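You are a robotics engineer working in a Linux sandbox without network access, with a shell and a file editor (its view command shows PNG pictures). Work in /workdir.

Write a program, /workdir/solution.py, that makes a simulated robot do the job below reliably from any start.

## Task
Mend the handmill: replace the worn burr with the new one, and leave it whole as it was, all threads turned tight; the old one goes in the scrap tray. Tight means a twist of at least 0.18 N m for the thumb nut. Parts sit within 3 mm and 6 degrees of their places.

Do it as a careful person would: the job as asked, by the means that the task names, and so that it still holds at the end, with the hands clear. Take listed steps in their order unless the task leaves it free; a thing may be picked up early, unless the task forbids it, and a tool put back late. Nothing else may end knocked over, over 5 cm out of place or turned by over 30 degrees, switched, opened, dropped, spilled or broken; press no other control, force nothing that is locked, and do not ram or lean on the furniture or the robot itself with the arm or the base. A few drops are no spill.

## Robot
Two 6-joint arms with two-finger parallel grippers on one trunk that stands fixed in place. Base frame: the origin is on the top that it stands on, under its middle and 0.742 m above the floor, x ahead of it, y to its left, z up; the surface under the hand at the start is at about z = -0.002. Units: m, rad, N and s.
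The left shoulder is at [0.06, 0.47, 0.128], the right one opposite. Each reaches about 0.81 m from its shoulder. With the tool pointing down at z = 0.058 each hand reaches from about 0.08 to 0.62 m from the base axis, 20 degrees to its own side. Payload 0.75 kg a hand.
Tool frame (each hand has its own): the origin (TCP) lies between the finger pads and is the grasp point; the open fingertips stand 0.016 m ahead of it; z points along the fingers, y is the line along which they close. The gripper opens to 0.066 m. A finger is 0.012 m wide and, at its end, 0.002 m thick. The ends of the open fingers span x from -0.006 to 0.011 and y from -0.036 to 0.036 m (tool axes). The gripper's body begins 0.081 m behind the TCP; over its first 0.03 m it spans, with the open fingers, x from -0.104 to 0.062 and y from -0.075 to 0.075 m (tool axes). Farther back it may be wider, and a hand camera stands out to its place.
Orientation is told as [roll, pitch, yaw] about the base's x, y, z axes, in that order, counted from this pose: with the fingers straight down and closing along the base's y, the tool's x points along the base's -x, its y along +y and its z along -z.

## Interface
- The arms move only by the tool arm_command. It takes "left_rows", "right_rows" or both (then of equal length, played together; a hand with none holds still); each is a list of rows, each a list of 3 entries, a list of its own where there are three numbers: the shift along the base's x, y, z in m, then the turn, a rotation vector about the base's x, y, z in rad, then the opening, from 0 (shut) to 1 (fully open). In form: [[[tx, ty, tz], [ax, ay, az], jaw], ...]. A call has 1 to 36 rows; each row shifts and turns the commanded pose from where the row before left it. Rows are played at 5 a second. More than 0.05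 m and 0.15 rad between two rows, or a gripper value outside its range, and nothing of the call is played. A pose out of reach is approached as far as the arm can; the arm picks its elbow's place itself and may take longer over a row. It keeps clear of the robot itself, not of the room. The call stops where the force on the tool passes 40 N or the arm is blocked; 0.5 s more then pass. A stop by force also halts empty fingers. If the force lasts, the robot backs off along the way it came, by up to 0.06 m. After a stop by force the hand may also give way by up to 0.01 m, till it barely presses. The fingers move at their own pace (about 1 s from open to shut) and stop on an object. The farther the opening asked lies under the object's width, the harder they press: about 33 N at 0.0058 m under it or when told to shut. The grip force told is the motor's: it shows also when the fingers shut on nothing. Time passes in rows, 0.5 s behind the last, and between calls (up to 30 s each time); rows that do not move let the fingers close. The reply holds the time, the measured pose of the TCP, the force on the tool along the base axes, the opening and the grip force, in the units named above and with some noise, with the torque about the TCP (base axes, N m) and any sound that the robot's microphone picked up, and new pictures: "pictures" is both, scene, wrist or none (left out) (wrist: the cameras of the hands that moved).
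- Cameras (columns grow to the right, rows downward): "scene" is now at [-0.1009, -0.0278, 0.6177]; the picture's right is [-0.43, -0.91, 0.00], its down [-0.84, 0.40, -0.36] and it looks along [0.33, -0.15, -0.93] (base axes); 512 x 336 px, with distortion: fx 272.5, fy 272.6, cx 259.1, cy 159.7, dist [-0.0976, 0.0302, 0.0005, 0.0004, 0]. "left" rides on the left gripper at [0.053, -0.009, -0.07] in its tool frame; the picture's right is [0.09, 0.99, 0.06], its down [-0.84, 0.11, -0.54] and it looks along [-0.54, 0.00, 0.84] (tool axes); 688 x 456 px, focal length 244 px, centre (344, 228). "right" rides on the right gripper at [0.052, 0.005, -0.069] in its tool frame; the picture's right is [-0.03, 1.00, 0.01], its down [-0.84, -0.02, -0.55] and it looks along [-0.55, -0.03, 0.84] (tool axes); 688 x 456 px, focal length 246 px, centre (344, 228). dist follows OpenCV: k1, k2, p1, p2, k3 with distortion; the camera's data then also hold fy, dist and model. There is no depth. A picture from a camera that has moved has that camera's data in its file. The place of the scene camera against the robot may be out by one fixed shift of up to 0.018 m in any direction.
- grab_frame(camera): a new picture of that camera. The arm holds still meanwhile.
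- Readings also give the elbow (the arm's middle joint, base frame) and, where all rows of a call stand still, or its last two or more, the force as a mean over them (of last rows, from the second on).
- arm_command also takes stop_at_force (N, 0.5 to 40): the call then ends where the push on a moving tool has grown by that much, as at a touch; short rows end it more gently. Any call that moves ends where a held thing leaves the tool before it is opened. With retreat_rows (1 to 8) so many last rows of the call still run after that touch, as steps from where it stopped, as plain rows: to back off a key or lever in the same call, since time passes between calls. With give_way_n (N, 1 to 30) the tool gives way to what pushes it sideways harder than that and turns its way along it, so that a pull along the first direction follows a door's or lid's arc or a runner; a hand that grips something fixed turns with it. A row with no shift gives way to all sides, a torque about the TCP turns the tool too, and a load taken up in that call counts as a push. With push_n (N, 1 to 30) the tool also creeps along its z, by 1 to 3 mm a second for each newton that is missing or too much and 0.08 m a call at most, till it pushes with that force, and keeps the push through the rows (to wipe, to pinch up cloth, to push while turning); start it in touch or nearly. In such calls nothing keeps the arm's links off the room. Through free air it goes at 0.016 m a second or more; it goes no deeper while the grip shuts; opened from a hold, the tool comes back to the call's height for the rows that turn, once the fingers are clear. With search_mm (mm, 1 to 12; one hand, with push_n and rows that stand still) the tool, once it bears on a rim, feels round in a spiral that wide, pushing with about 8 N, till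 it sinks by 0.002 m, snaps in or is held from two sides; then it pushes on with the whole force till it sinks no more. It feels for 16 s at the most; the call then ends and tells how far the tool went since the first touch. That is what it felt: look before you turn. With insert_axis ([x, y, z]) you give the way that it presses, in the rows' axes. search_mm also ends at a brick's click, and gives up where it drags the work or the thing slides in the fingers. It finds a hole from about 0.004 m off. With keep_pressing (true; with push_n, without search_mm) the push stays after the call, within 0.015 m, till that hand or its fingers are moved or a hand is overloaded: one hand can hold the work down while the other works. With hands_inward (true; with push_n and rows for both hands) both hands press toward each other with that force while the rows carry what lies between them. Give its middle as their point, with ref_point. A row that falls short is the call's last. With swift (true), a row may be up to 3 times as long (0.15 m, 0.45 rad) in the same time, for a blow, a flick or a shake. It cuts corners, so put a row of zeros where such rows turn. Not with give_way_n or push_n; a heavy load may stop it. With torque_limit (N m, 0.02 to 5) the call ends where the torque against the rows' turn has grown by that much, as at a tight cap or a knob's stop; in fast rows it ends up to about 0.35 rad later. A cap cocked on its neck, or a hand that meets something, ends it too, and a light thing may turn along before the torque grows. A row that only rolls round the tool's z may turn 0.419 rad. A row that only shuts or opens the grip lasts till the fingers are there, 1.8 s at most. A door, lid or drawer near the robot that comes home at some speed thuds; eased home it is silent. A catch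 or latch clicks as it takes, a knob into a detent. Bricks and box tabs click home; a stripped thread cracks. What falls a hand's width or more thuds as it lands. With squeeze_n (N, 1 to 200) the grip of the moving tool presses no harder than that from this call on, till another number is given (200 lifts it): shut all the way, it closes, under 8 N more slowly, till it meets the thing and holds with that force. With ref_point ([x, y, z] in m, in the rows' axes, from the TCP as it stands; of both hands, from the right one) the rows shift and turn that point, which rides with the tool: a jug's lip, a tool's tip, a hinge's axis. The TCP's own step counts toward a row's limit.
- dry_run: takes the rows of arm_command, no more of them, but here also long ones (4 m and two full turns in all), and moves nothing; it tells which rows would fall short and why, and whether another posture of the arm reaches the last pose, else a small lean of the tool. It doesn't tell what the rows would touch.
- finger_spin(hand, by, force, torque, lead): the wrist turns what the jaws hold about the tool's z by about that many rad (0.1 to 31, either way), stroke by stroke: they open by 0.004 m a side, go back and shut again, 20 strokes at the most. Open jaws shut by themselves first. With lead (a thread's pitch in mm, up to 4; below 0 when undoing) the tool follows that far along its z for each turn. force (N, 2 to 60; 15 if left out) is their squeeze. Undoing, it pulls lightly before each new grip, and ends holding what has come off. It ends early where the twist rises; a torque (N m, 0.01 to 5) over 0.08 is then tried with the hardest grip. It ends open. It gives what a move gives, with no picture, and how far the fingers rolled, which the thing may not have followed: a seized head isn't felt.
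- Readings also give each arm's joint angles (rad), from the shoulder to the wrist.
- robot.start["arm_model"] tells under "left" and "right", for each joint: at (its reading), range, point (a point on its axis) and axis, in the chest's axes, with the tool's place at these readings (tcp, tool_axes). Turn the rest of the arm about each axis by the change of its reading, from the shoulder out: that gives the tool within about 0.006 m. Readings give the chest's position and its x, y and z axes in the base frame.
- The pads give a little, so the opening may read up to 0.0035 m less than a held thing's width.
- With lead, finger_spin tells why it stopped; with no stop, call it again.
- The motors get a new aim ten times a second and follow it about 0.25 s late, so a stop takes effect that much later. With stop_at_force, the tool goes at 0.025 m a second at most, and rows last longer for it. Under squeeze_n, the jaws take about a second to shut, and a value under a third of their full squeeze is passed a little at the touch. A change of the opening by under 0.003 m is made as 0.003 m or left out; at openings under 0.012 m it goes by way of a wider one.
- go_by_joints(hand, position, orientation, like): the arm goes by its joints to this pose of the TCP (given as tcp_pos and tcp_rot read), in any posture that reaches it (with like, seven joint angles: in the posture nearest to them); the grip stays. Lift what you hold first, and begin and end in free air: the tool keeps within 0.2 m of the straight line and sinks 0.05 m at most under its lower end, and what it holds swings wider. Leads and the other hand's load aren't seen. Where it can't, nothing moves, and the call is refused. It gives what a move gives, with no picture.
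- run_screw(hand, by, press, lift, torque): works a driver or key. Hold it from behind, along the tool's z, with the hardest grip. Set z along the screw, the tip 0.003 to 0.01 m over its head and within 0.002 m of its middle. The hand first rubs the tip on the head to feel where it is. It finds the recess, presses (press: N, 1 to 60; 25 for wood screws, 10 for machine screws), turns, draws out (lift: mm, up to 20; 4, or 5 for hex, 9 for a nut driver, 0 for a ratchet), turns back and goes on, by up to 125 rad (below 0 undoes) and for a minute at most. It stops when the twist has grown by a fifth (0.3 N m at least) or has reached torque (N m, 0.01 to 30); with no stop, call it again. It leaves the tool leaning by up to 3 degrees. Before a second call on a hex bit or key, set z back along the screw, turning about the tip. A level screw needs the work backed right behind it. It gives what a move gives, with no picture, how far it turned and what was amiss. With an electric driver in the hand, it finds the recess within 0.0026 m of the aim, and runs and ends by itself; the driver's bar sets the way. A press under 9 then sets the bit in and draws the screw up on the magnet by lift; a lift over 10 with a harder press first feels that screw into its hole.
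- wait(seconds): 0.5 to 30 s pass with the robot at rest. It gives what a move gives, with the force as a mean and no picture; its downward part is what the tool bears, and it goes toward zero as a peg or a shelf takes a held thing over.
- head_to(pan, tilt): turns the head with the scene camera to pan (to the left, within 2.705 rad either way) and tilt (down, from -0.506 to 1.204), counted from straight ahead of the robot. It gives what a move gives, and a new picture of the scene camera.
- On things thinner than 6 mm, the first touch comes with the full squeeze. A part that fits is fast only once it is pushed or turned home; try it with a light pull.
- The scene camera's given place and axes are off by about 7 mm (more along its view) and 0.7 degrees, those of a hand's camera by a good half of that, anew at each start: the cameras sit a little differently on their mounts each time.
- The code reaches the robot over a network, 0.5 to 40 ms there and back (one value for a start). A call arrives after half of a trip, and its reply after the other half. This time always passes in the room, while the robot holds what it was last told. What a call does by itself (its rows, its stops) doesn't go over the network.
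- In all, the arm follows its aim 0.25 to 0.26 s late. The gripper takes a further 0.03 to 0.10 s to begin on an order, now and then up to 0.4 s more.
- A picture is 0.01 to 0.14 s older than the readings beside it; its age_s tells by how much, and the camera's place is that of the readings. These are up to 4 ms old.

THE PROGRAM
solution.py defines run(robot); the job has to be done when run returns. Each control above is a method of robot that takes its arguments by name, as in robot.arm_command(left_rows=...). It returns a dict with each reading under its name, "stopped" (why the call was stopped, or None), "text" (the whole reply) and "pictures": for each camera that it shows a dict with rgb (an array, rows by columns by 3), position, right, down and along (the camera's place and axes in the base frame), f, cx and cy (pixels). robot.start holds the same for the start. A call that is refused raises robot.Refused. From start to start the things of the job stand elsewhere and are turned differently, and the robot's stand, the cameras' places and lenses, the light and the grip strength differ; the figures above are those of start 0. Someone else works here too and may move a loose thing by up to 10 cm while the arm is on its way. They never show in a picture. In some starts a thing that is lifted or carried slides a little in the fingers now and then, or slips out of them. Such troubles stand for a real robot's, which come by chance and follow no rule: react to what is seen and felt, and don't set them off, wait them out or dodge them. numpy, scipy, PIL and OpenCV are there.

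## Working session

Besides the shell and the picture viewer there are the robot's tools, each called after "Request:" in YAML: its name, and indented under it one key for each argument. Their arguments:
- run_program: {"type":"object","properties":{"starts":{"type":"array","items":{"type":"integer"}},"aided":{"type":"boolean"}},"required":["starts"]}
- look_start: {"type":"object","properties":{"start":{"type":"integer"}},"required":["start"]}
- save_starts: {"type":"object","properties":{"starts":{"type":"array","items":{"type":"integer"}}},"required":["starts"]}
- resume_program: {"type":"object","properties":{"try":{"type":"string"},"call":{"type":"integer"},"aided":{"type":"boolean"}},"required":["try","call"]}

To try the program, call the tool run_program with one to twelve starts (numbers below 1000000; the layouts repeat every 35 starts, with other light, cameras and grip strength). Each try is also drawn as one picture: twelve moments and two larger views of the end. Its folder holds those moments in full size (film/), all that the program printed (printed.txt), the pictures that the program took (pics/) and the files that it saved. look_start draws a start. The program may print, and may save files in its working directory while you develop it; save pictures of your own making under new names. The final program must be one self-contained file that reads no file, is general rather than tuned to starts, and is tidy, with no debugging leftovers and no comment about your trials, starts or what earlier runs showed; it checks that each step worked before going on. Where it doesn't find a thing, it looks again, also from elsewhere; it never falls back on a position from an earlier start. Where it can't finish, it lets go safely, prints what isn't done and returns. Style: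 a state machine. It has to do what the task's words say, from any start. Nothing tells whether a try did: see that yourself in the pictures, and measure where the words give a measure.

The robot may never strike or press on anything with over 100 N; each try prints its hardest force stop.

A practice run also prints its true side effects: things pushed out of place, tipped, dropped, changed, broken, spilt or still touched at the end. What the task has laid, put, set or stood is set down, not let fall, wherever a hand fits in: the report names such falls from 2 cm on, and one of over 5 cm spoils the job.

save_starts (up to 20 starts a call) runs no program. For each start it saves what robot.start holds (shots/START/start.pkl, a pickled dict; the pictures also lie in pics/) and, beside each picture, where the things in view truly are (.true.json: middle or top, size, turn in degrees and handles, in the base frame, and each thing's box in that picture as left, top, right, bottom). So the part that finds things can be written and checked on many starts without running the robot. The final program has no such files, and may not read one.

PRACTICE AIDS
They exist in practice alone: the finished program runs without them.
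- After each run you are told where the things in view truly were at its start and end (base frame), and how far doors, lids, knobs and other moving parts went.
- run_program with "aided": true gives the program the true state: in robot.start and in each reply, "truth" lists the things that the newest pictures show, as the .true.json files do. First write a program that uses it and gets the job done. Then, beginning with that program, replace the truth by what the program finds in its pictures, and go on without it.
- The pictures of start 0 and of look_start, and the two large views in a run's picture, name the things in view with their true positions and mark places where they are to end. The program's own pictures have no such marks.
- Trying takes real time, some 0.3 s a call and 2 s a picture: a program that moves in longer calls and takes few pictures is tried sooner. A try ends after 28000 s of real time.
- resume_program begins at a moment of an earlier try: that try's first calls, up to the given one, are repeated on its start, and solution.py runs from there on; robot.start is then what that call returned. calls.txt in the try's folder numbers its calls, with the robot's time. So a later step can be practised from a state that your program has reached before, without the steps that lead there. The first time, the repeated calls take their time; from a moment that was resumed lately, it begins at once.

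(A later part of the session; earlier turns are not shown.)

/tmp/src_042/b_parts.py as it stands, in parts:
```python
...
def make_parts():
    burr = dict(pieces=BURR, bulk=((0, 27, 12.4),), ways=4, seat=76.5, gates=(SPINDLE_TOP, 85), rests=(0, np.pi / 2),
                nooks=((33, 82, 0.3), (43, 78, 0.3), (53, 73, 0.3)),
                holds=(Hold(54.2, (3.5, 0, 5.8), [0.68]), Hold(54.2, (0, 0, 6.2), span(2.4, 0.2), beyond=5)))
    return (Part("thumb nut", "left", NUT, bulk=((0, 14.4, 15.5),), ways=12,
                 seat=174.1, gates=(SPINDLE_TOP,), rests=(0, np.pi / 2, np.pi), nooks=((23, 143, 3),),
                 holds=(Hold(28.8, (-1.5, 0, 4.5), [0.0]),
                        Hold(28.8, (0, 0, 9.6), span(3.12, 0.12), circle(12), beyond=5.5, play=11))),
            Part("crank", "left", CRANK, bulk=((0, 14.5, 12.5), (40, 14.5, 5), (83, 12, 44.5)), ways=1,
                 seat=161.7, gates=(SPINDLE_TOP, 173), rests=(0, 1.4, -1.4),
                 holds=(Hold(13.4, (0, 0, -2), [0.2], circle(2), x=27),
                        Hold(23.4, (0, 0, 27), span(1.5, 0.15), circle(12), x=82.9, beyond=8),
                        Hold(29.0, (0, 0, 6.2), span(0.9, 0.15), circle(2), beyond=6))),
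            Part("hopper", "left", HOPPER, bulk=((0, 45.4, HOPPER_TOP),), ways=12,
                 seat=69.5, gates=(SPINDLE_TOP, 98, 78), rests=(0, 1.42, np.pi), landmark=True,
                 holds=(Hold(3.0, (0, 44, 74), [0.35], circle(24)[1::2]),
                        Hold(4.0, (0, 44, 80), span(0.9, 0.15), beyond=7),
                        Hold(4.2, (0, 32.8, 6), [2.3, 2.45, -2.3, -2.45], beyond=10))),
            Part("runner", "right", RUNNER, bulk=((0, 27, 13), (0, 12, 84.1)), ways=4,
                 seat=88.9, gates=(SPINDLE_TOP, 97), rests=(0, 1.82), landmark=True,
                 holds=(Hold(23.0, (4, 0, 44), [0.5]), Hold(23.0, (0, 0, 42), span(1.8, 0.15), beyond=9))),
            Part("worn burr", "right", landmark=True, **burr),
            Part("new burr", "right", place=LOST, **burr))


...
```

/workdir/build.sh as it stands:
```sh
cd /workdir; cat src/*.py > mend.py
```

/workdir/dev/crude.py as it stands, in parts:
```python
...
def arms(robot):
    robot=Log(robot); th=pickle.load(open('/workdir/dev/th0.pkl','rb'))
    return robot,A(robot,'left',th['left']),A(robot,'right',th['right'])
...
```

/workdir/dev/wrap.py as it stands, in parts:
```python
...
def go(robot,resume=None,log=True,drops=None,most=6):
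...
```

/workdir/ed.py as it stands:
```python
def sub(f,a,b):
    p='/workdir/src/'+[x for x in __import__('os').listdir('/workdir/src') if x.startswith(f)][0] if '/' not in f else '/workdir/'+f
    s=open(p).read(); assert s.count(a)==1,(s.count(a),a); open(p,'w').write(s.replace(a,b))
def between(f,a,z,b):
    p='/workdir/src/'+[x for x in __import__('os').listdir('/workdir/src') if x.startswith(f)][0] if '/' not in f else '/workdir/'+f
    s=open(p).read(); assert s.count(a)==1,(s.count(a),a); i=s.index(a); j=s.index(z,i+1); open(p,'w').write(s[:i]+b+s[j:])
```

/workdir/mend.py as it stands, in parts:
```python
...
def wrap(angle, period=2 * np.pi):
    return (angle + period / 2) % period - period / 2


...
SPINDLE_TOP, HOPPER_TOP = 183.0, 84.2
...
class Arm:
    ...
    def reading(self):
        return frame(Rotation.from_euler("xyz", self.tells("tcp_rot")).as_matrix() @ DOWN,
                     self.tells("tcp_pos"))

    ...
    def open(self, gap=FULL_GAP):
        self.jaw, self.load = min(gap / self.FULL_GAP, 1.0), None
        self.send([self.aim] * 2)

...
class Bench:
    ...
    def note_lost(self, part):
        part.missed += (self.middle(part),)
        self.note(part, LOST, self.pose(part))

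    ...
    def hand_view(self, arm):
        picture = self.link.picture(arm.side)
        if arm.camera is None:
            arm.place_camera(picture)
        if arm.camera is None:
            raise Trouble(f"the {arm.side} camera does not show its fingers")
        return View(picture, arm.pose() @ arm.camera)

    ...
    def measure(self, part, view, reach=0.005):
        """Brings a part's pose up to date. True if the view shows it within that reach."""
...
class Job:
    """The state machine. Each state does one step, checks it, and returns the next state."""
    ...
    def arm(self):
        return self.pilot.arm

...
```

View /tmp/a.png

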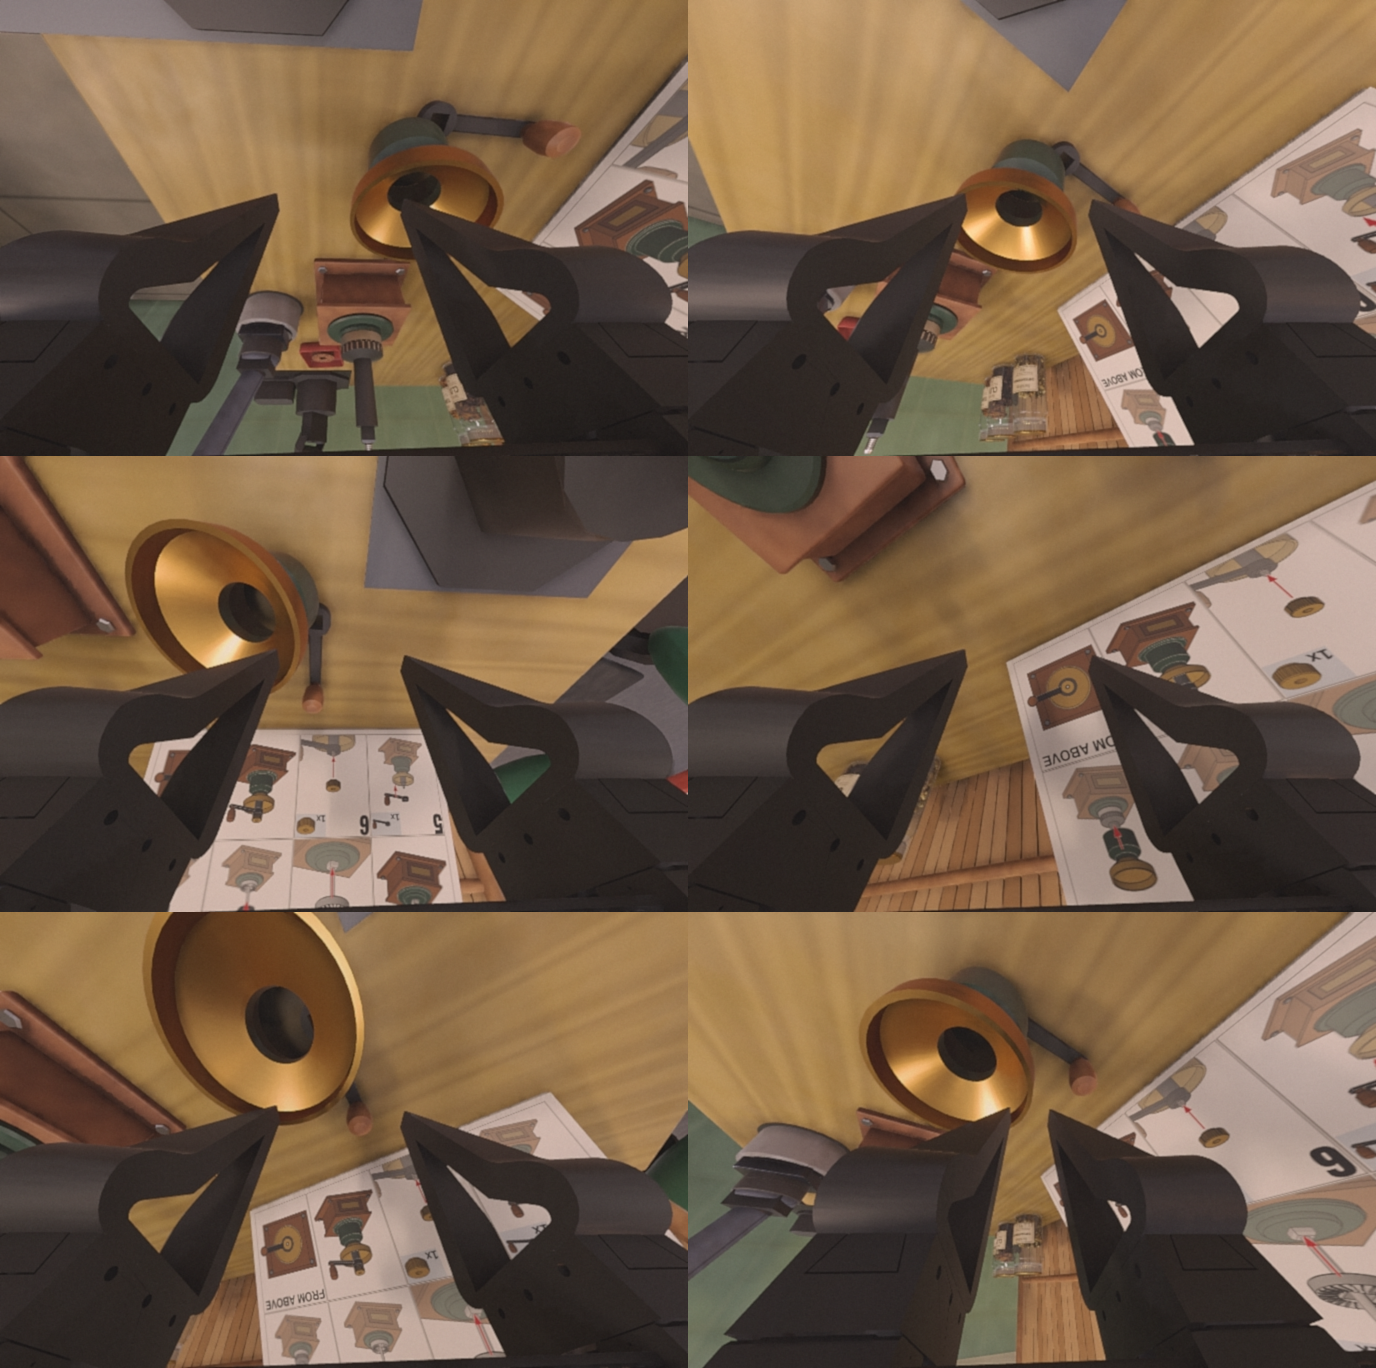

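```bash
cd /workdir && cat src/c_view.py
```

```text
# ---------------------------------------------------------------------------- seeing

Fit = namedtuple("Fit", "pose quality weight")
NO_FIT = Fit(None, 0.0, None)


def ranked(fits):
    return sorted(fits, key=lambda fit: -fit.quality)


def camera_pose(picture):
    axes = squared_up([picture["right"], picture["down"], picture["along"]])
    return frame(axes, picture["position"])


def variations(pose, pivot, *choices):
    """The pose moved by every combination of turns and shifts along the pivot's axes."""
    steps = np.array(list(product(*[np.atleast_1d(choice) for choice in choices])), float)
    moves = np.tile(np.eye(4), (len(steps), 1, 1))
    moves[:, :3, :3], moves[:, :3, 3] = Rotation.from_rotvec(steps[:, :3]).as_matrix(), steps[:, 3:]
    return pivot @ moves @ inverse(pivot) @ pose


class View:
    """A picture, the place of its camera, and the (body, pose) pairs that block its sight."""

    DIRECTIONS = 16

    def __init__(self, picture, pose, blockers=()):
        self.picture, self.pose, self.blockers = picture, pose, list(blockers)
        self.rgb = np.asarray(picture["rgb"], np.float32)
        self.size = np.array(self.rgb.shape[1::-1])

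    @cached_property
    def slopes(self):
        """Products of the colour gradients, in units of what stands out from the grain."""
        smooth = cv2.GaussianBlur(self.rgb, (0, 0), 0.9)
        gx, gy = cv2.Sobel(smooth, -1, 1, 0) / 8, cv2.Sobel(smooth, -1, 0, 1) / 8
        light = (cv2.GaussianBlur(smooth.mean(2), (0, 0), 4) + 30) / 130
        slopes = np.dstack([(gx * gx).sum(2), (gx * gy).sum(2), (gy * gy).sum(2)])
        slopes /= light[..., None] ** 2
        grain = np.percentile(slopes[..., 0] + slopes[..., 2], 35)
        return slopes / np.float32(1.5 + 3 * grain)

    @staticmethod
    def across(slopes, nx, ny):
        """How strong an edge is whose normal is (nx, ny)."""
        xx, xy, yy = np.moveaxis(slopes, -1, 0)
        return np.sqrt(np.maximum(5 * (xx * nx * nx + 2 * xy * nx * ny + yy * ny * ny) - 4 * (xx + yy), 0))

    @cached_property
    def edge_maps(self):
        maps = []
        for angle in np.arange(self.DIRECTIONS, dtype=np.float32) * np.pi / self.DIRECTIONS:
            strength = self.across(self.slopes, -np.sin(angle), np.cos(angle)) ** 2
            maps.append(np.pad(cv2.GaussianBlur(strength / (strength + 3), (0, 0), 1.0), 1))
        return np.array(maps)

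    def project(self, points):
        local = apply(inverse(self.pose), points)
        depth = np.maximum(local[..., 2], 1e-3)
        x, y = np.clip(local[..., 0] / depth, -9, 9), np.clip(local[..., 1] / depth, -9, 9)
        lens = self.picture
        if lens.get("dist") is not None:
            k1, k2, p1, p2, k3 = lens["dist"]
            rr = x * x + y * y
            gain = 1 + rr * (k1 + rr * (k2 + rr * k3))
            gain = np.where(rr < 3, gain, 1)
            x, y = (x * gain + 2 * p1 * x * y + p2 * (rr + 2 * x * x),
                    y * gain + 2 * p2 * x * y + p1 * (rr + 2 * y * y))
        return np.stack([x * lens["f"] + lens["cx"] - 0.5,
                         y * (lens.get("fy") or lens["f"]) + lens["cy"] - 0.5], -1)

    def shows(self, points):
        pixels = self.project(points)
        seen = np.all((pixels > 3) & (pixels < self.size - 4), axis=1)
        for body, pose in self.blockers:
            back = inverse(pose)
            seen &= ~body.hides(apply(back, points), apply(back, self.pose[:3, 3]))
        return seen

    def colours(self, points):
        u, v = np.moveaxis(np.clip(np.rint(self.project(points)), 0, self.size - 1).astype(int), -1, 0)
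        return self.rgb[v, u]

    def outline(self, body, pose):
        eye = apply(inverse(pose), self.pose[:3, 3])
        points, tangents = body.edges(eye)
        seen = np.flatnonzero(~body.hides(points, eye) & self.shows(apply(pose, points)))
        cells = self.project(apply(pose, points[seen])) // 2.5 @ [1, 1000]
        seen = seen[np.sort(np.unique(cells, return_index=True)[1])]
        return points[seen], tangents[seen]

    def scores(self, body, pose, poses, most=160):
        """How well the picture bears out the body at each of many poses near one pose."""
        points, tangents = self.outline(body, pose)
        if len(points) < 15:
            return np.zeros(len(poses))
        some = np.linspace(0, len(points) - 1, min(most, len(points))).astype(int)
        ends = np.array([points[some], points[some] + MM * tangents[some]])[:, None]
        scores = []
        for batch in np.array_split(poses, len(poses) // 1000 + 1):
            pixels, ahead = self.project(ends @ batch[:, :3, :3].transpose(0, 2, 1) + batch[:, None, :3, 3])
            dx, dy = np.moveaxis(ahead - pixels, -1, 0)
            direction = np.rint(np.arctan2(dy, dx) * self.DIRECTIONS / np.pi).astype(int) % self.DIRECTIONS
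            u, v = np.moveaxis(np.clip(pixels + 1.5, 0, self.size + 1).astype(int), -1, 0)
            scores.append(self.edge_maps[direction, v, u].sum(1) / (len(some) + 10))
        return np.concatenate(scores)

    def match(self, pixels, normals, radius):
        """Distance along each normal to the likeliest edge, and the trust in that edge."""
        steps = span(radius + 1, 0.5)
        places = (pixels[:, None] + steps[:, None] * normals[:, None]).astype(np.float32)
        strength = self.across(cv2.remap(self.slopes, places, None, cv2.INTER_CUBIC),
                               normals[:, :1], normals[:, 1:])
        before, at, after = strength[:, :-2], strength[:, 1:-1], strength[:, 2:]
        trust = ((at >= before) & (at > after) & (at > 1)) * at / (at + 3)
        best = np.arange(len(at)), np.argmax(trust * np.exp(-(steps[1:-1] / radius) ** 2), axis=1)
        bend = np.minimum(before[best] - 2 * at[best] + after[best], -1e-6)
        return steps[1:-1][best[1]] + np.clip((before[best] - after[best]) / bend, -1, 1) / 4, trust[best]

    def refine(self, body, pose, expected, pivot, spread, radii=(5, 4, 3, 2, 2, 1.5)):
        """Pulls the body's outline onto the picture's edges. It is taken to lie near the expected
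        pose: within spread, three turns and three shifts along the pivot's axes."""
        prior = 0.5 / np.square(spread)
        for radius in radii:
            points, tangents = self.outline(body, pose)
            if len(points) < 15:
                return NO_FIT
            places = apply(pose, points)
            pixels = self.project(places)
            normals = (self.project(apply(pose, points + 1e-5 * tangents)) - pixels) @ [[0, 1], [-1, 0]]
            normals /= norm(normals, axis=1, keepdims=True) + 1e-12
            distance, trust = self.match(pixels, normals, radius)
            motions = [np.cross(axis, places - pivot[:3, 3]) for axis in pivot[:3, :3].T] + list(pivot[:3, :3].T)
            slope = np.array([((self.project(places + 1e-5 * motion) - pixels) * normals).sum(1) / 1e-5
                              for motion in motions])
            astray = offset(inverse(pivot) @ pose @ inverse(expected) @ pivot, np.eye(4))
            left = distance
            for _ in range(5):
                weighted = slope * trust / (1 + (left / (0.5 * radius)) ** 2) ** 2
                weight = weighted @ slope.T
                step = np.linalg.solve(weight + np.diag(prior), weighted @ distance - prior * astray)
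                left = distance - step @ slope
            pose = pivot @ moved(np.eye(4), step) @ inverse(pivot) @ pose
        borne_out = np.minimum(2 * trust, 1) * (abs(left) < 1)
        return Fit(pose, borne_out.sum() / (len(points) + 10), weight)

    def fit(self, body, expected, pivot, spread, poses, tries=3):
        """Refines the expected pose and the likeliest of many others, and returns the best."""
        scores = self.scores(body, expected, poses)
        return ranked(self.refine(body, pose, expected, pivot, spread)
                      for pose in [expected, *poses[np.argsort(-scores)[:tries * tries:tries]]])[0]

    def best(self, body, pose, *choices, rest=np.eye(4)):
        poses = variations(pose @ rest, pose, *choices)
        scores = self.scores(body, pose @ rest, poses)
        return Fit(poses[scores.argmax()] @ inverse(rest), scores.max(), None)

    def search(self, body, middle, half, ways, rest=np.eye(4), cell=0.06):
        """Fits, best first, of a body that rests in a given way anywhere in a level field round a middle."""
        if lean(rest):
            core, yaws, slack = body, np.arange(36) * np.pi / 18, 0.1
        else:
            round_pieces = [(piece, at) for piece, at in body.pieces if isinstance(piece, Turned) and not at[0]]
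            core, yaws, slack = Body(round_pieces, body.unit), [0], 0.015
        step = max(1.2 * norm(middle - self.pose[:3, 3]) / self.picture["f"], (2 if lean(rest) else 1.3) * MM)
        around, near = span(cell / 2 + step, step), span(step, step)
        places = [self.best(core, shift(*middle + [x, y, 0]) @ turn(z=yaw), 0, 0, 0, around, around, 0, rest=rest)
                  for x, y, yaw in product(span(half[0], cell), span(half[1], cell), yaws)]
        fits = []
        for place in ranked(places)[:8]:
            pose = ranked(self.best(body, place.pose @ turn(z=yaw), 0, 0, span(0.4, 0.05), near, near, near, rest=rest)
                          for yaw in np.arange(0, 6.28 / ways / len(yaws), np.pi / 4))[0].pose
            fits.append(self.refine(body, pose @ rest, pose @ rest, pose, [slack, slack, 0.1, 0.01, 0.01, 3 * step]))
        return ranked(fits)


class TableMap:
    """The top of the table as a view shows it, cell by cell."""

    CELL = 0.004

    def __init__(self, view, level):
        x, y = np.meshgrid(np.arange(-0.08, 0.56, self.CELL), span(0.52, self.CELL), indexing="ij")
        self.points = np.dstack([x, y, 0 * x + level])
        self.seen = view.shows(self.points.reshape(-1, 3)).reshape(x.shape)
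        red, green, blue = np.moveaxis(np.log(cv2.medianBlur(view.colours(self.points), 3) + 8), -1, 0)
        self.redness = red - green
        self.tint = np.dstack([red - green, 0.5 * (blue - green), 0.15 * (red + green)])
        self.middle = self.seen & (abs(x - 0.17) < 0.17) & (abs(y) < 0.33)
        self.own_tint = np.median(self.tint[self.middle], axis=0)

    def ring(self, inner, outer):
        radius = np.hypot(*np.meshgrid(*[span(outer, self.CELL)] * 2))
        return np.uint8((radius >= inner) & (radius <= outer))

    def near(self, pose, radius):
        return norm(self.points[..., :2] - pose[:2, 3], axis=2) < radius

    def without_specks(self, cells, radius):
        return cv2.morphologyEx(np.uint8(cells), cv2.MORPH_OPEN, self.ring(0, radius)) > 0

    def depth(self, cells):
        """How far each of the cells lies from their border."""
        return self.CELL * cv2.distanceTransform(np.uint8(cells), cv2.DIST_L2, 5)

    @cached_property
    def bare(self):
        """The cells of the large stretches that have the table's own, even colour."""
        alike = norm(self.tint - self.own_tint, axis=2) < 0.2
        even = norm(cv2.morphologyEx(self.tint, cv2.MORPH_GRADIENT, np.ones((3, 3))), axis=2) < 0.075
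        plain = self.without_specks(self.seen & alike & even, 0.006)
        count, labels = cv2.connectedComponents(np.uint8(plain))
        sizes = np.bincount(labels[self.middle & plain], minlength=count)
        return sizes[labels] > 0.1 * sizes.max()

    def mean(self, values, mask):
        """The mean of the seen values under a mask round each cell, and the share that is seen."""
        total, share = (cv2.filter2D(np.float32(cells), -1, mask / mask.sum(), borderType=cv2.BORDER_CONSTANT)
                        for cells in (values * self.seen, self.seen))
        return total / (share + 1e-3), share

    def changes(self, before):
        """Middles of the patches that look other than in an earlier map, the plainest first."""
        was = (before.tint - before.own_tint) * (self.depth(before.seen) > 0.008)[..., None]
        now = self.tint - self.own_tint
        changed = (np.minimum(norm(now - was, axis=2), 2 * norm(now, axis=2)) > 0.12) & (self.depth(self.seen) > 0.008)
        while True:
            share = np.multiply(*self.mean(changed, self.ring(0, 0.02)))
            if share.max() < 0.1:
                return
            patch = self.near(shift(*self.points.reshape(-1, 3)[share.argmax()]), 0.07)
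            yield self.points[patch & changed].mean(0)[:2]
            changed &= ~patch

    def tray(self):
        """The pose of the tray, told by three sides of its red rim at least, or None."""
        x, y = np.meshgrid(*[span(0.1, self.CELL)] * 2, indexing="ij")
        fits = []
        for yaw in span(np.pi / 2, 0.08):
            u, v = x * np.cos(yaw) + y * np.sin(yaw), y * np.cos(yaw) - x * np.sin(yaw)
            beyond = np.array([u - 0.057, v - 0.048, -u - 0.057, -v - 0.048])
            contrasts = []
            for side in range(4):
                (rim, share), (around, _) = (
                    self.mean(self.redness, (beyond.argmax(0) == side) & (abs(beyond[side] - out) < 0.005))
                    for out in (-0.004, 0.011))
                contrasts.append((rim - np.maximum(around, self.own_tint[0])) * (share > 0.25))
            contrasts = np.sort(contrasts, axis=0)
            score = (contrasts[1] > 0.12) * contrasts.sum(0) * (self.points[..., 0] > -0.03)
            fits.append(Fit(shift(*self.points.reshape(-1, 3)[score.argmax()]) @ turn(z=yaw), score.max(), None))
        best = ranked(fits)[0]
        return best.pose if best.quality > 0.6 else None
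```

```bash
cd /workdir && python3 - <<'E'
import sys; sys.path.insert(0,'/workdir')
from ed import *
sub('b',"rests=(0, 1.42, np.pi), landmark=True,","rests=(0, 1.42, np.pi, PROPPED), landmark=True,")
E
grep -n "^SPINDLE_TOP\|^HOPPER_TOP\|SPINDLE_TOP, HOPPER" src/*.py; sed -n 1,58p src/b_parts.py; sed -n 380,395p runs/063_start803/calls.txt; grep -E "^[0-9]+ [A-Z_]+ hopper" runs/069_start803/trace.txt | cut -c1-60; cat runs/061*/solution.py; sed -n 172,182p runs/063_start798/calls.txt
```

```text
src/b_parts.py:3:SPINDLE_TOP, HOPPER_TOP = 183.0, 84.2
# ---------------------------------------------------------------------------- the mill

SPINDLE_TOP, HOPPER_TOP = 183.0, 84.2
MILL_BASE = placed(
    Board(oblong(75.1, 68.2, 0), oblong(75.1, 68.2, 8.3)),
    Block(square(53.6, 8.3), square(53.6, 62.0)),
    Board(square(58.8, 61.2), square(58.8, 63.6)),
    Turned((46.5, 63.6), (46.5, 67.2), (44.5, 69.5), (30.1, 69.5), (30.1, 73.3), (27, 76.5), (0, 76.5),
           faint=(2, 5)),
    Block(square(7.3, 76.5), square(7.3, 81.3)),
    Block(square(7.3, 81.3), square(6.1, 85.0)),
    Turned((3.8, 85.0), (3.8, 182.0), (2.8, SPINDLE_TOP), (0, SPINDLE_TOP), faint=(0, 1)))
BURR = placed(
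    Turned((0, 0), (27.1, 0), (27.1, 12.4), (9, 12.4), faint=(3,)),
    Hole(square(8.1, 0), square(8.1, 12.4)))
RUNNER = placed(
    Turned((0, 0), (27.2, 0), (27.2, 8.0), (11.7, 13.0), (11.7, 72.5), (0, 72.5)),
    Block(square(6.8, 72.5), square(6.8, 82.2)),
    Block(square(6.8, 82.2), square(5.4, 84.1)),
    Turned((4.6, 84.1)))
HOPPER = placed(
    Turned((30.7, 0), (34.9, 0), (34.9, 34.6), (22.8, 44.3), (22.8, 52.9), (45.4, 69.7), (45.4, HOPPER_TOP),
           (42.4, HOPPER_TOP), (42.4, 71.8), (19.2, 54.1), (0, 44.0)))
CRANK = (placed(Turned((0, 0), (14.5, 0), (14.5, 12.5), (8, 12.5), (8, 0), faint=(3, 4)),
                Hole(square(7.1, 0), square(7.1, 12.5)))
         + placed(Board(oblong(41, 6.7, 0), oblong(41, 6.7, 4.7)), x=50.5)
         + placed(Turned((5.7, 4.7), (5.7, 11.2), (10.5, 16.8), (11.9, 32.2), (10.8, 41.1), (0, 44.5),
                         faint=(1, 3)), x=82.9))
NUT = placed(Turned((0, 0), (4.1, 0), (9.5, 0), (9.5, 5.3), (14.5, 5.3), (14.5, 14.3), (13.7, 15.5), (4.1, 15.5),
                    (0, 15.5)))

ON_MILL, SLACK, IN_HAND, ON_TABLE = "on the mill", "slack on its thread", "in a hand", "on the table"
IN_TRAY, LODGED, LOST = "in the scrap tray", "lodged beside the spindle", "not found"


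@dataclass
class Hold:
    """A way to grip a part, from several sides round an upright line through it. Lengths are in mm."""
    width: float              # what lies between the pads
    tips: tuple               # where the middle of the fingertips goes, from the foot of the line
    tilts: list               # how far the fingers may point forward from the line, rad
    sides: tuple = circle(24)
    x: float = 0.0            # where the line is
    beyond: float = 0.0       # how much farther the tips go, the way the fingers point
    play: float = 17.0        # how much wider the fingers are opened

    @property
    def opening(self):
        return min(self.width + self.play, 66) * MM


@dataclass(eq=False)
class Part:
    """A loose part of the mill. Lengths are in the mm of its pieces."""
    name: str
    home: str                 # the side of the hand that takes it off the mill and puts it back
    pieces: list
    bulk: tuple               # upright columns that it fills: x, radius and top
380 892.4 s grab_frame
381 915.6 s arm_command
382 915.6 s grab_frame
383 936.7 s arm_command
384 942.4 s arm_command
385 942.4 s grab_frame
386 966.2 s arm_command
387 966.2 s grab_frame
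388 986.3 s arm_command
389 988.0 s arm_command
390 991.6 s arm_command
391 995.9 s arm_command
392 995.9 s grab_frame
393 1017.8 s arm_command
394 1018.9 s head_to
395 1022.8 s arm_command
147 APPROACH hopper clock 312.9 cpu 57 wall 316
152 TAKE hopper clock 322.2 cpu 58 wall 323
162 LIFT hopper clock 333.0 cpu 59 wall 332
165 PARK hopper clock 339.3 cpu 59 wall 340
180 RELEASE hopper clock 359.9 cpu 61 wall 364
183 CHECK hopper clock 364.1 cpu 61 wall 367
184 CHOOSE hopper clock 364.1 cpu 61 wall 368
345 APPROACH hopper clock 636.7 cpu 83 wall 615
349 TAKE hopper clock 643.9 cpu 84 wall 620
354 LIFT hopper clock 649.2 cpu 84 wall 625
358 MOUNT hopper clock 653.2 cpu 85 wall 630
384 RELEASE hopper clock 686.1 cpu 87 wall 671
387 CHECK hopper clock 690.1 cpu 87 wall 673
388 CHOOSE hopper clock 690.1 cpu 87 wall 674
import sys; sys.path.insert(0,'/workdir/dev')
import wrap, mend
def slipped(s):
    for a in s.bench.arms.values(): a.aim=a.reading()
    s.bench.note_lost(s.part); s.arm.load=None; s.troubles=1
    return s.recover
mend.Job.slipped=slipped
def run(robot): wrap.go(robot,resume=('060_start761',331,'slipped'))
172 356.7 s arm_command
173 358.7 s arm_command
174 358.7 s grab_frame
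175 360.8 s arm_command
176 364.1 s arm_command
177 365.2 s arm_command
178 365.3 s grab_frame
179 367.9 s arm_command
180 369.8 s arm_command
181 370.7 s arm_command
182 372.6 s arm_command
```

```bash
cd /workdir && python3 - <<'E'
import sys; sys.path.insert(0,'/workdir')
from ed import *
sub('b',"SPINDLE_TOP, HOPPER_TOP = 183.0, 84.2\n","SPINDLE_TOP, HOPPER_TOP = 183.0, 84.2\nPROPPED = 0.18    # the lean of a hopper whose foot stands partly on another part, rad\n")
E
sh build.sh; sed -n 355,397p runs/063_start803/calls.txt | tr '\n' ';'; ls runs/063_start798/pics | grep png | tail -12 | tr '\n' ' '; tail -3 runs/063_start798/calls.txt
```

```text
355 680.4 s grab_frame;356 700.7 s arm_command;357 700.8 s grab_frame;358 721.7 s arm_command;359 722.7 s head_to;360 728.9 s arm_command;361 728.9 s grab_frame;362 750.0 s arm_command;363 750.0 s grab_frame;364 771.1 s arm_command;365 771.1 s grab_frame;366 790.5 s arm_command;367 790.5 s grab_frame;368 809.9 s arm_command;369 810.0 s grab_frame;370 828.1 s arm_command;371 833.4 s arm_command;372 833.4 s grab_frame;373 856.7 s arm_command;374 857.6 s arm_command;375 863.1 s arm_command;376 864.5 s arm_command;377 864.5 s grab_frame;378 886.6 s arm_command;379 892.4 s arm_command;380 892.4 s grab_frame;381 915.6 s arm_command;382 915.6 s grab_frame;383 936.7 s arm_command;384 942.4 s arm_command;385 942.4 s grab_frame;386 966.2 s arm_command;387 966.2 s grab_frame;388 986.3 s arm_command;389 988.0 s arm_command;390 991.6 s arm_command;391 995.9 s arm_command;392 995.9 s grab_frame;393 1017.8 s arm_command;394 1018.9 s head_to;395 1022.8 s arm_command;396 1022.8 s grab_frame;397 1044.5 s arm_command;049_right.png 057_left.png 060_left.png 079_left.png 105_left.png 134_left.png 168_left.png 187_left.png 188_scene.png 194_left.png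 204_left.png 208_left.png 192 385.5 s arm_command
193 386.5 s arm_command
194 390.2 s arm_command
```

```bash
cd /workdir && python3 - <<'E'
import os
for r,lo,hi in ('063_start803',368,396),('063_start798',160,300):
    p=sorted(f for f in os.listdir(f'runs/{r}/pics') if f.endswith('png') and not f.startswith('000'))
    c=[l.split() for l in open(f'runs/{r}/calls.txt') if 'grab' in l or 'head_to' in l]
    print(len(p),len(c),[(a,b[0],b[1]) for a,b in zip(p,c) if lo<int(a[:3])<hi])
E
sed -n 330,352p runs/063_start803/calls.txt | tr '\n' ';'
```

```text
182 182 [('370_right.png', '329', '598.5'), ('376_left.png', '335', '612.9'), ('379_left.png', '338', '615.5'), ('384_left.png', '343', '621.0'), ('391_left.png', '349', '633.7'), ('393_scene.png', '351', '655.3'), ('395_left.png', '353', '659.2')]
25 25 [('168_left.png', '141', '299.3'), ('187_left.png', '158', '327.1'), ('188_scene.png', '159', '328.6'), ('194_left.png', '164', '347.7'), ('204_left.png', '174', '358.7'), ('208_left.png', '178', '365.3')]
330 600.1 s arm_command;331 606.6 s arm_command;332 608.2 s arm_command;333 611.8 s arm_command;334 612.9 s arm_command;335 612.9 s grab_frame;336 614.4 s arm_command;337 615.5 s arm_command;338 615.5 s grab_frame;339 616.8 s arm_command;340 618.0 s arm_command;341 620.1 s arm_command;342 621.0 s arm_command;343 621.0 s grab_frame;344 626.8 s arm_command;345 627.9 s arm_command;346 629.6 s arm_command;347 632.1 s arm_command;348 633.7 s arm_command;349 633.7 s grab_frame;350 654.3 s arm_command;351 655.3 s head_to;352 659.2 s arm_command;
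```

```bash
cd /workdir && cat > solution.py <<'E'
import sys; sys.path.insert(0,'/workdir/dev')
import wrap, mend
def slipped(s):
    for a in s.bench.arms.values(): a.aim=a.reading()
    s.bench.note_lost(s.part); s.arm.load=None; s.troubles=1
    return s.recover
def reseek(s):
    for a in s.bench.arms.values(): a.aim=a.reading()
    s.bench.measure(s.bench.nut, s.bench.hand_view(s.bench.arms['left']), 0.024)
    return s.seek
mend.Job.slipped=slipped; mend.Job.reseek=reseek
def run(robot):
    if robot.start['clock']>500: wrap.go(robot,resume=('069_start803',358,'slipped'))
    else: wrap.go(robot,resume=('069_start798',170,'reseek'))
E
```

```text
(no output)
```

Request:
resume_program:
  try: "063_start803"
  call: 344
  aided: true

```text
start 803: the program ran to its end; ended at 1023 s after 231 calls; force stops 0; side effects: none; picture: runs/070_start803/film.png
truly, at the start (base frame, m): new burr middle [0.222, -0.186, 0.006], turned 136.0 degrees; runner with its shaft middle [0.151, 0.06, 0.133], turned -91.0 degrees; brass hopper middle [0.151, 0.06, 0.113], turned -91.0 degrees; crank middle [0.15, 0.019, 0.186], turned -91.0 degrees; thumb nut middle [0.151, 0.06, 0.185], turned 62.0 degrees; scrap tray top [0.085, -0.206, 0.003], turned -82.0 degrees; sealed herb jar middle [0.506, -0.437, 0.077], turned -75.0 degrees; sealed herb jar middle [0.475, -0.315, 0.077], turned -90.0 degrees; leaflet middle [0.469, 0.29, 0.132], turned -89.0 degrees; sealed herb jar middle [0.486, -0.194, 0.077], turned -124.0 degrees
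truly, at the end (base frame, m): runner with its shaft middle [0.151, 0.06, 0.133], turned -89.0 degrees; brass hopper middle [0.15, 0.061, 0.113], turned -150.0 degrees; crank middle [0.151, 0.019, 0.187], turned -90.0 degrees; thumb nut middle [0.151, 0.06, 0.185], turned -57.0 degrees; worn burr middle [0.086, -0.21, 0.01], turned 29.0 degrees; scrap tray top [0.085, -0.206, 0.003], turned -82.0 degrees; leaflet middle [0.469, 0.29, 0.132], turned -89.0 degrees; sealed herb jar middle [0.475, -0.315, 0.077], turned -90.0 degrees; sealed herb jar middle [0.506, -0.437, 0.077], turned -75.0 degrees; scrap tray middle [0.085, -0.206, 0.01], turned -82.0 degrees; sealed herb jar middle [0.486, -0.194, 0.077], turned -124.0 degrees
Trouble: the crank is not where it was.
The thumb nut took a twist of 0.36 N m.
The handmill is mended.
```

Request:
resume_program:
  try: "063_start798"
  call: 174
  aided: true

```text
start 798: the program ran to its end; ended at 1240 s after 542 calls; force stops 0; side effects: none; picture: runs/071_start798/film.png
truly, at the start (base frame, m): new burr middle [-0.003, -0.319, 0.006], turned 125.0 degrees; runner with its shaft middle [0.127, 0.067, 0.14], turned -94.0 degrees; brass hopper middle [0.127, 0.067, 0.119], turned -94.0 degrees; crank middle [0.123, 0.024, 0.198], turned -94.0 degrees; thumb nut middle [0.127, 0.067, 0.195], turned -94.0 degrees; scrap tray top [0.186, -0.096, 0.003], turned 177.0 degrees; sealed herb jar middle [0.417, -0.481, 0.075], turned -113.0 degrees; leaflet middle [0.358, 0.31, 0.141], turned -99.0 degrees; sealed herb jar middle [0.431, -0.324, 0.075], turned -67.0 degrees; sealed herb jar middle [0.465, -0.196, 0.075], turned -105.0 degrees; sealed herb jar middle [0.665, -0.428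, 0.075], turned 87.0 degrees
truly, at the end (base frame, m): runner with its shaft middle [0.127, 0.067, 0.14], turned -92.0 degrees; brass hopper middle [0.126, 0.066, 0.119], turned -90.0 degrees; crank middle [0.124, 0.025, 0.197], turned -94.0 degrees; thumb nut middle [0.127, 0.067, 0.195], turned -95.0 degrees; worn burr middle [0.188, -0.094, 0.01], turned -105.0 degrees; scrap tray top [0.186, -0.096, 0.003], turned 177.0 degrees; leaflet middle [0.358, 0.31, 0.141], turned -99.0 degrees; sealed herb jar middle [0.431, -0.324, 0.075], turned -67.0 degrees; sealed herb jar middle [0.417, -0.481, 0.075], turned -113.0 degrees; sealed herb jar middle [0.465, -0.196, 0.075], turned -105.0 degrees; scrap tray middle [0.186, -0.096, 0.01], turned 177.0 degrees
Trouble: the new burr slipped out of the fingers.
Trouble: the hopper slipped out of the fingers.
The thumb nut took a twist of 0.32 N m.
The handmill is mended.
```

```bash
cd /workdir && grep -E "^[0-9]+ [A-Z_]+ |cand|hopper|crank on" runs/070_start803/trace.txt | cut -c1-190 | head -40; echo; grep -E "^[0-9]+ [A-Z_]+ |crank on the" runs/071_start798/trace.txt | cut -c1-170 | head -20
```

```text
0 RECOVER hopper clock 626.8 cpu 1 wall 0
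2 SEEK hopper clock 630.0 cpu 1 wall 2
5    cand hopper [(0.23, array([179.1, 279.8,   3.1]), 2)] ([0.174, 0.28, 0.048], 11)
5    cand hopper [(0.23, array([100.4, 314.9,  40.3]), 81), (0.22, array([105.7, 272.5,  27.7]), 79)] ([0.174, 0.28, 0.048], 11)
5    cand hopper [(0.7, array([182.8, 287.2,   6.7]), 11), (0.7, array([182.8, 287.3,   6.7]), 11)] ([0.174, 0.28, 0.048], 11)
5 APPROACH hopper clock 634.0 cpu 26 wall 31
10    hopper on the table q0.86 d [ 3.   7.5  1.6 -0.2 -0.  -1. ] [182.6 287.2   5.8] r[ 11.2   0.3 -29.9] ERR [-0.1  0.7 -0.2] yaw -6 tilt 11/11
10 TAKE hopper clock 666.6 cpu 29 wall 48
13    hopper on the table q0.87 d [-1.8 -0.2 -0.2  0.  -0.   0.4] [182.6 287.2   6.1] r[ 11.1   0.3 -29.9] ERR [-0.1  0.8  0.2] yaw -6 tilt 11/11
15 LIFT hopper clock 672.4 cpu 29 wall 53
18    hopper in a hand q0.86 d [ 19.4   0.2 -40.8   2.4   5.   -0.3] [ 20.7 -43.6  89.3] r[-170.9   -2.5  107.5] ERR [0.4 0.  0.5] yaw -3 tilt 12/12
18    slide hopper [ 0.8 14.8 47.8  1.8  0.7  0.3]
18 PARK hopper clock 675.5 cpu 29 wall 56
21    hopper in a hand q0.89 d [-1.1 -1.2 -1.2  0.1 -0.   0. ] [ 20.7 -43.5  89.3] r[-171.    -2.4  107.6] ERR [-0.2 -0.3 -0.2] yaw -2 tilt 1/1
21    slide hopper [ 0.2 13.4 49.1  1.8  0.8  0.3]
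33 RELEASE hopper clock 693.3 cpu 30 wall 75
36 SEEK hopper clock 697.1 cpu 30 wall 78
39    cand hopper [(0.72, array([106.6, 236.3,  -0.3]), 0)] ([0.102, 0.237, 0.042], 0)
39 APPROACH hopper clock 700.8 cpu 32 wall 82
44    hopper on the table q0.86 d [-0.1 -1.9  0.  -0.2  0.5 -0.5] [106.3 236.7  -0.7] r[ 0.1 -0.   0.2] ERR [-0.5  0.5  0.1] yaw -3 tilt 0/0
44 TAKE hopper clock 709.9 cpu 33 wall 88
47    hopper on the table q0.86 d [-0.3 -1.7  0.   0.4 -0.3  0.2] [106.7 236.4  -0.5] r[ 0.1 -0.1  0.2] ERR [-0.2  0.3  0.3] yaw -3 tilt 0/0
49 LIFT hopper clock 715.3 cpu 33 wall 93
52    hopper in a hand q0.89 d [  4.4 -11.4  -7.1   1.1   1.3  -0.4] [ 31.9 -43.   86.5] r[-165.1  -13.8  134.1] ERR [-0.3  0.5  0.7] yaw -1 tilt 1/1
52    slide hopper [-8.5  2.6 17.3  1.5  0.8 -0.2]
52 MOUNT hopper clock 718.4 cpu 34 wall 97
57    hopper in a hand q0.89 d [ 0.7  2.3  1.  -0.3  0.  -0.1] [ 31.7 -43.3  86.6] r[-165.2  -13.8  134. ] ERR [-0.1  0.1 -0.9] yaw -0 tilt 0/0
57    slide hopper [-6.8  1.4 15.6  1.5  0.8 -0. ]
63    hopper in a hand q0.85 d [-1.5 -0.5 -1.2  0.2 -0.1  0.2] [ 31.7 -43.1  86.5] r[-165.2  -13.7  134.1] ERR [ 0.5 -0.4  0.2] yaw -0 tilt 0/0
63    slide hopper [-7.7  0.8 17.2  1.5  0.9 -0.3]
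68    hopper in a hand q0.87 d [-0.4 -1.1 -0.7  0.2 -0.1  0.1] [ 31.7 -42.9  86.3] r[-165.1  -13.7  134.2] ERR [-0.1 -0.4  0.4] yaw -0 tilt 0/0
68    slide hopper [-8.5  1.3 18.3  1.4  1.  -0.4]
71 RELEASE hopper clock 747.4 cpu 36 wall 129
74 CHECK hopper clock 751.8 cpu 36 wall 132
75    hopper on the mill q0.87 d [ 5.1  2.4  0.  -1.2  1.7  0.8] [-1.2 -0.8  0.5] r[-0.2 -0.1  0.3] ERR [0.4 0.3 0.5] yaw 0 tilt 0/0
75 CHOOSE hopper clock 751.8 cpu 36 wall 133
75 APPROACH crank clock 751.8 cpu 36 wall 133
80    crank on the table q0.10 d [0. 0. 0. 0. 0. 0.] [215.8 285.9  -1.1] r[ -0.   -0.4 -22.1] ERR [ 10.5 -45.7   0.1] yaw -19 tilt 0/0
80    crank on the table q0.27 d [0. 0. 0. 0. 0. 0.] [215.8 285.9  -1.1] r[ -0.   -0.4 -22.1] ERR [ 10.5 -45.7   0.1] yaw -19 tilt 0/0
80 RECOVER crank clock 764.6 cpu 38 wall 141

1 SEEK crank clock 358.7 cpu 1 wall 1
5 APPROACH crank clock 365.8 cpu 3 wall 7
9    crank on the mill q0.73 d [12.4 -7.8  2.2  0.4  1.1  0.9] [-1.1  0.5  1.5] r[  1.    6.9 -42.9] ERR [ 0.8  0.1 -0.1] yaw 0 tilt 7/7
9 TAKE crank clock 376.6 cpu 5 wall 16
13    crank on the mill q0.75 d [10.5 -3.7  2.   0.4  0.2  0.1] [-1.3  0.9  1.6] r[  0.7   7.5 -42.8] ERR [ 1.2  0.  -0.5] yaw 0 tilt 8/7
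15 LIFT crank clock 385.6 cpu 5 wall 23
18 PARK crank clock 388.9 cpu 6 wall 28
29 RELEASE crank clock 408.9 cpu 8 wall 50
32 SEEK crank clock 412.9 cpu 8 wall 53
35 APPROACH crank clock 421.2 cpu 9 wall 59
38    crank on the table q0.80 d [ 8.9 -0.6 -8.7 -0.6 -0.1  0.7] [ 55.3 246.8  -3.5] r[ -0.1  -0.4 123.1] ERR [-0.8  0.6  0.8] yaw 0 tilt 0/0
38 TAKE crank clock 427.5 cpu 10 wall 64
43    crank on the table q0.80 d [ 0.4 -3.6 -0.  -0.  -0.1  0.6] [ 55.3 246.7  -2.9] r[ -0.3  -0.3 123.1] ERR [-0.9  0.5  1.3] yaw 0 tilt 0/0
49 LIFT crank clock 438.8 cpu 10 wall 72
52 PARK crank clock 441.9 cpu 10 wall 76
67 RELEASE crank clock 464.4 cpu 11 wall 97
70 CHECK crank clock 468.4 cpu 12 wall 99
71    crank on the table q0.77 d [ 5.9  4.4 -1.4  0.   0.2  0.5] [ 24.2 199.4  -2.6] r[  -0.2   -0.3 -100.1] ERR [-0.8  0.6  1.6] yaw -0 tilt 0/0
71 CHOOSE crank clock 468.4 cpu 12 wall 100
71 APPROACH hopper clock 468.4 cpu 12 wall 100
```

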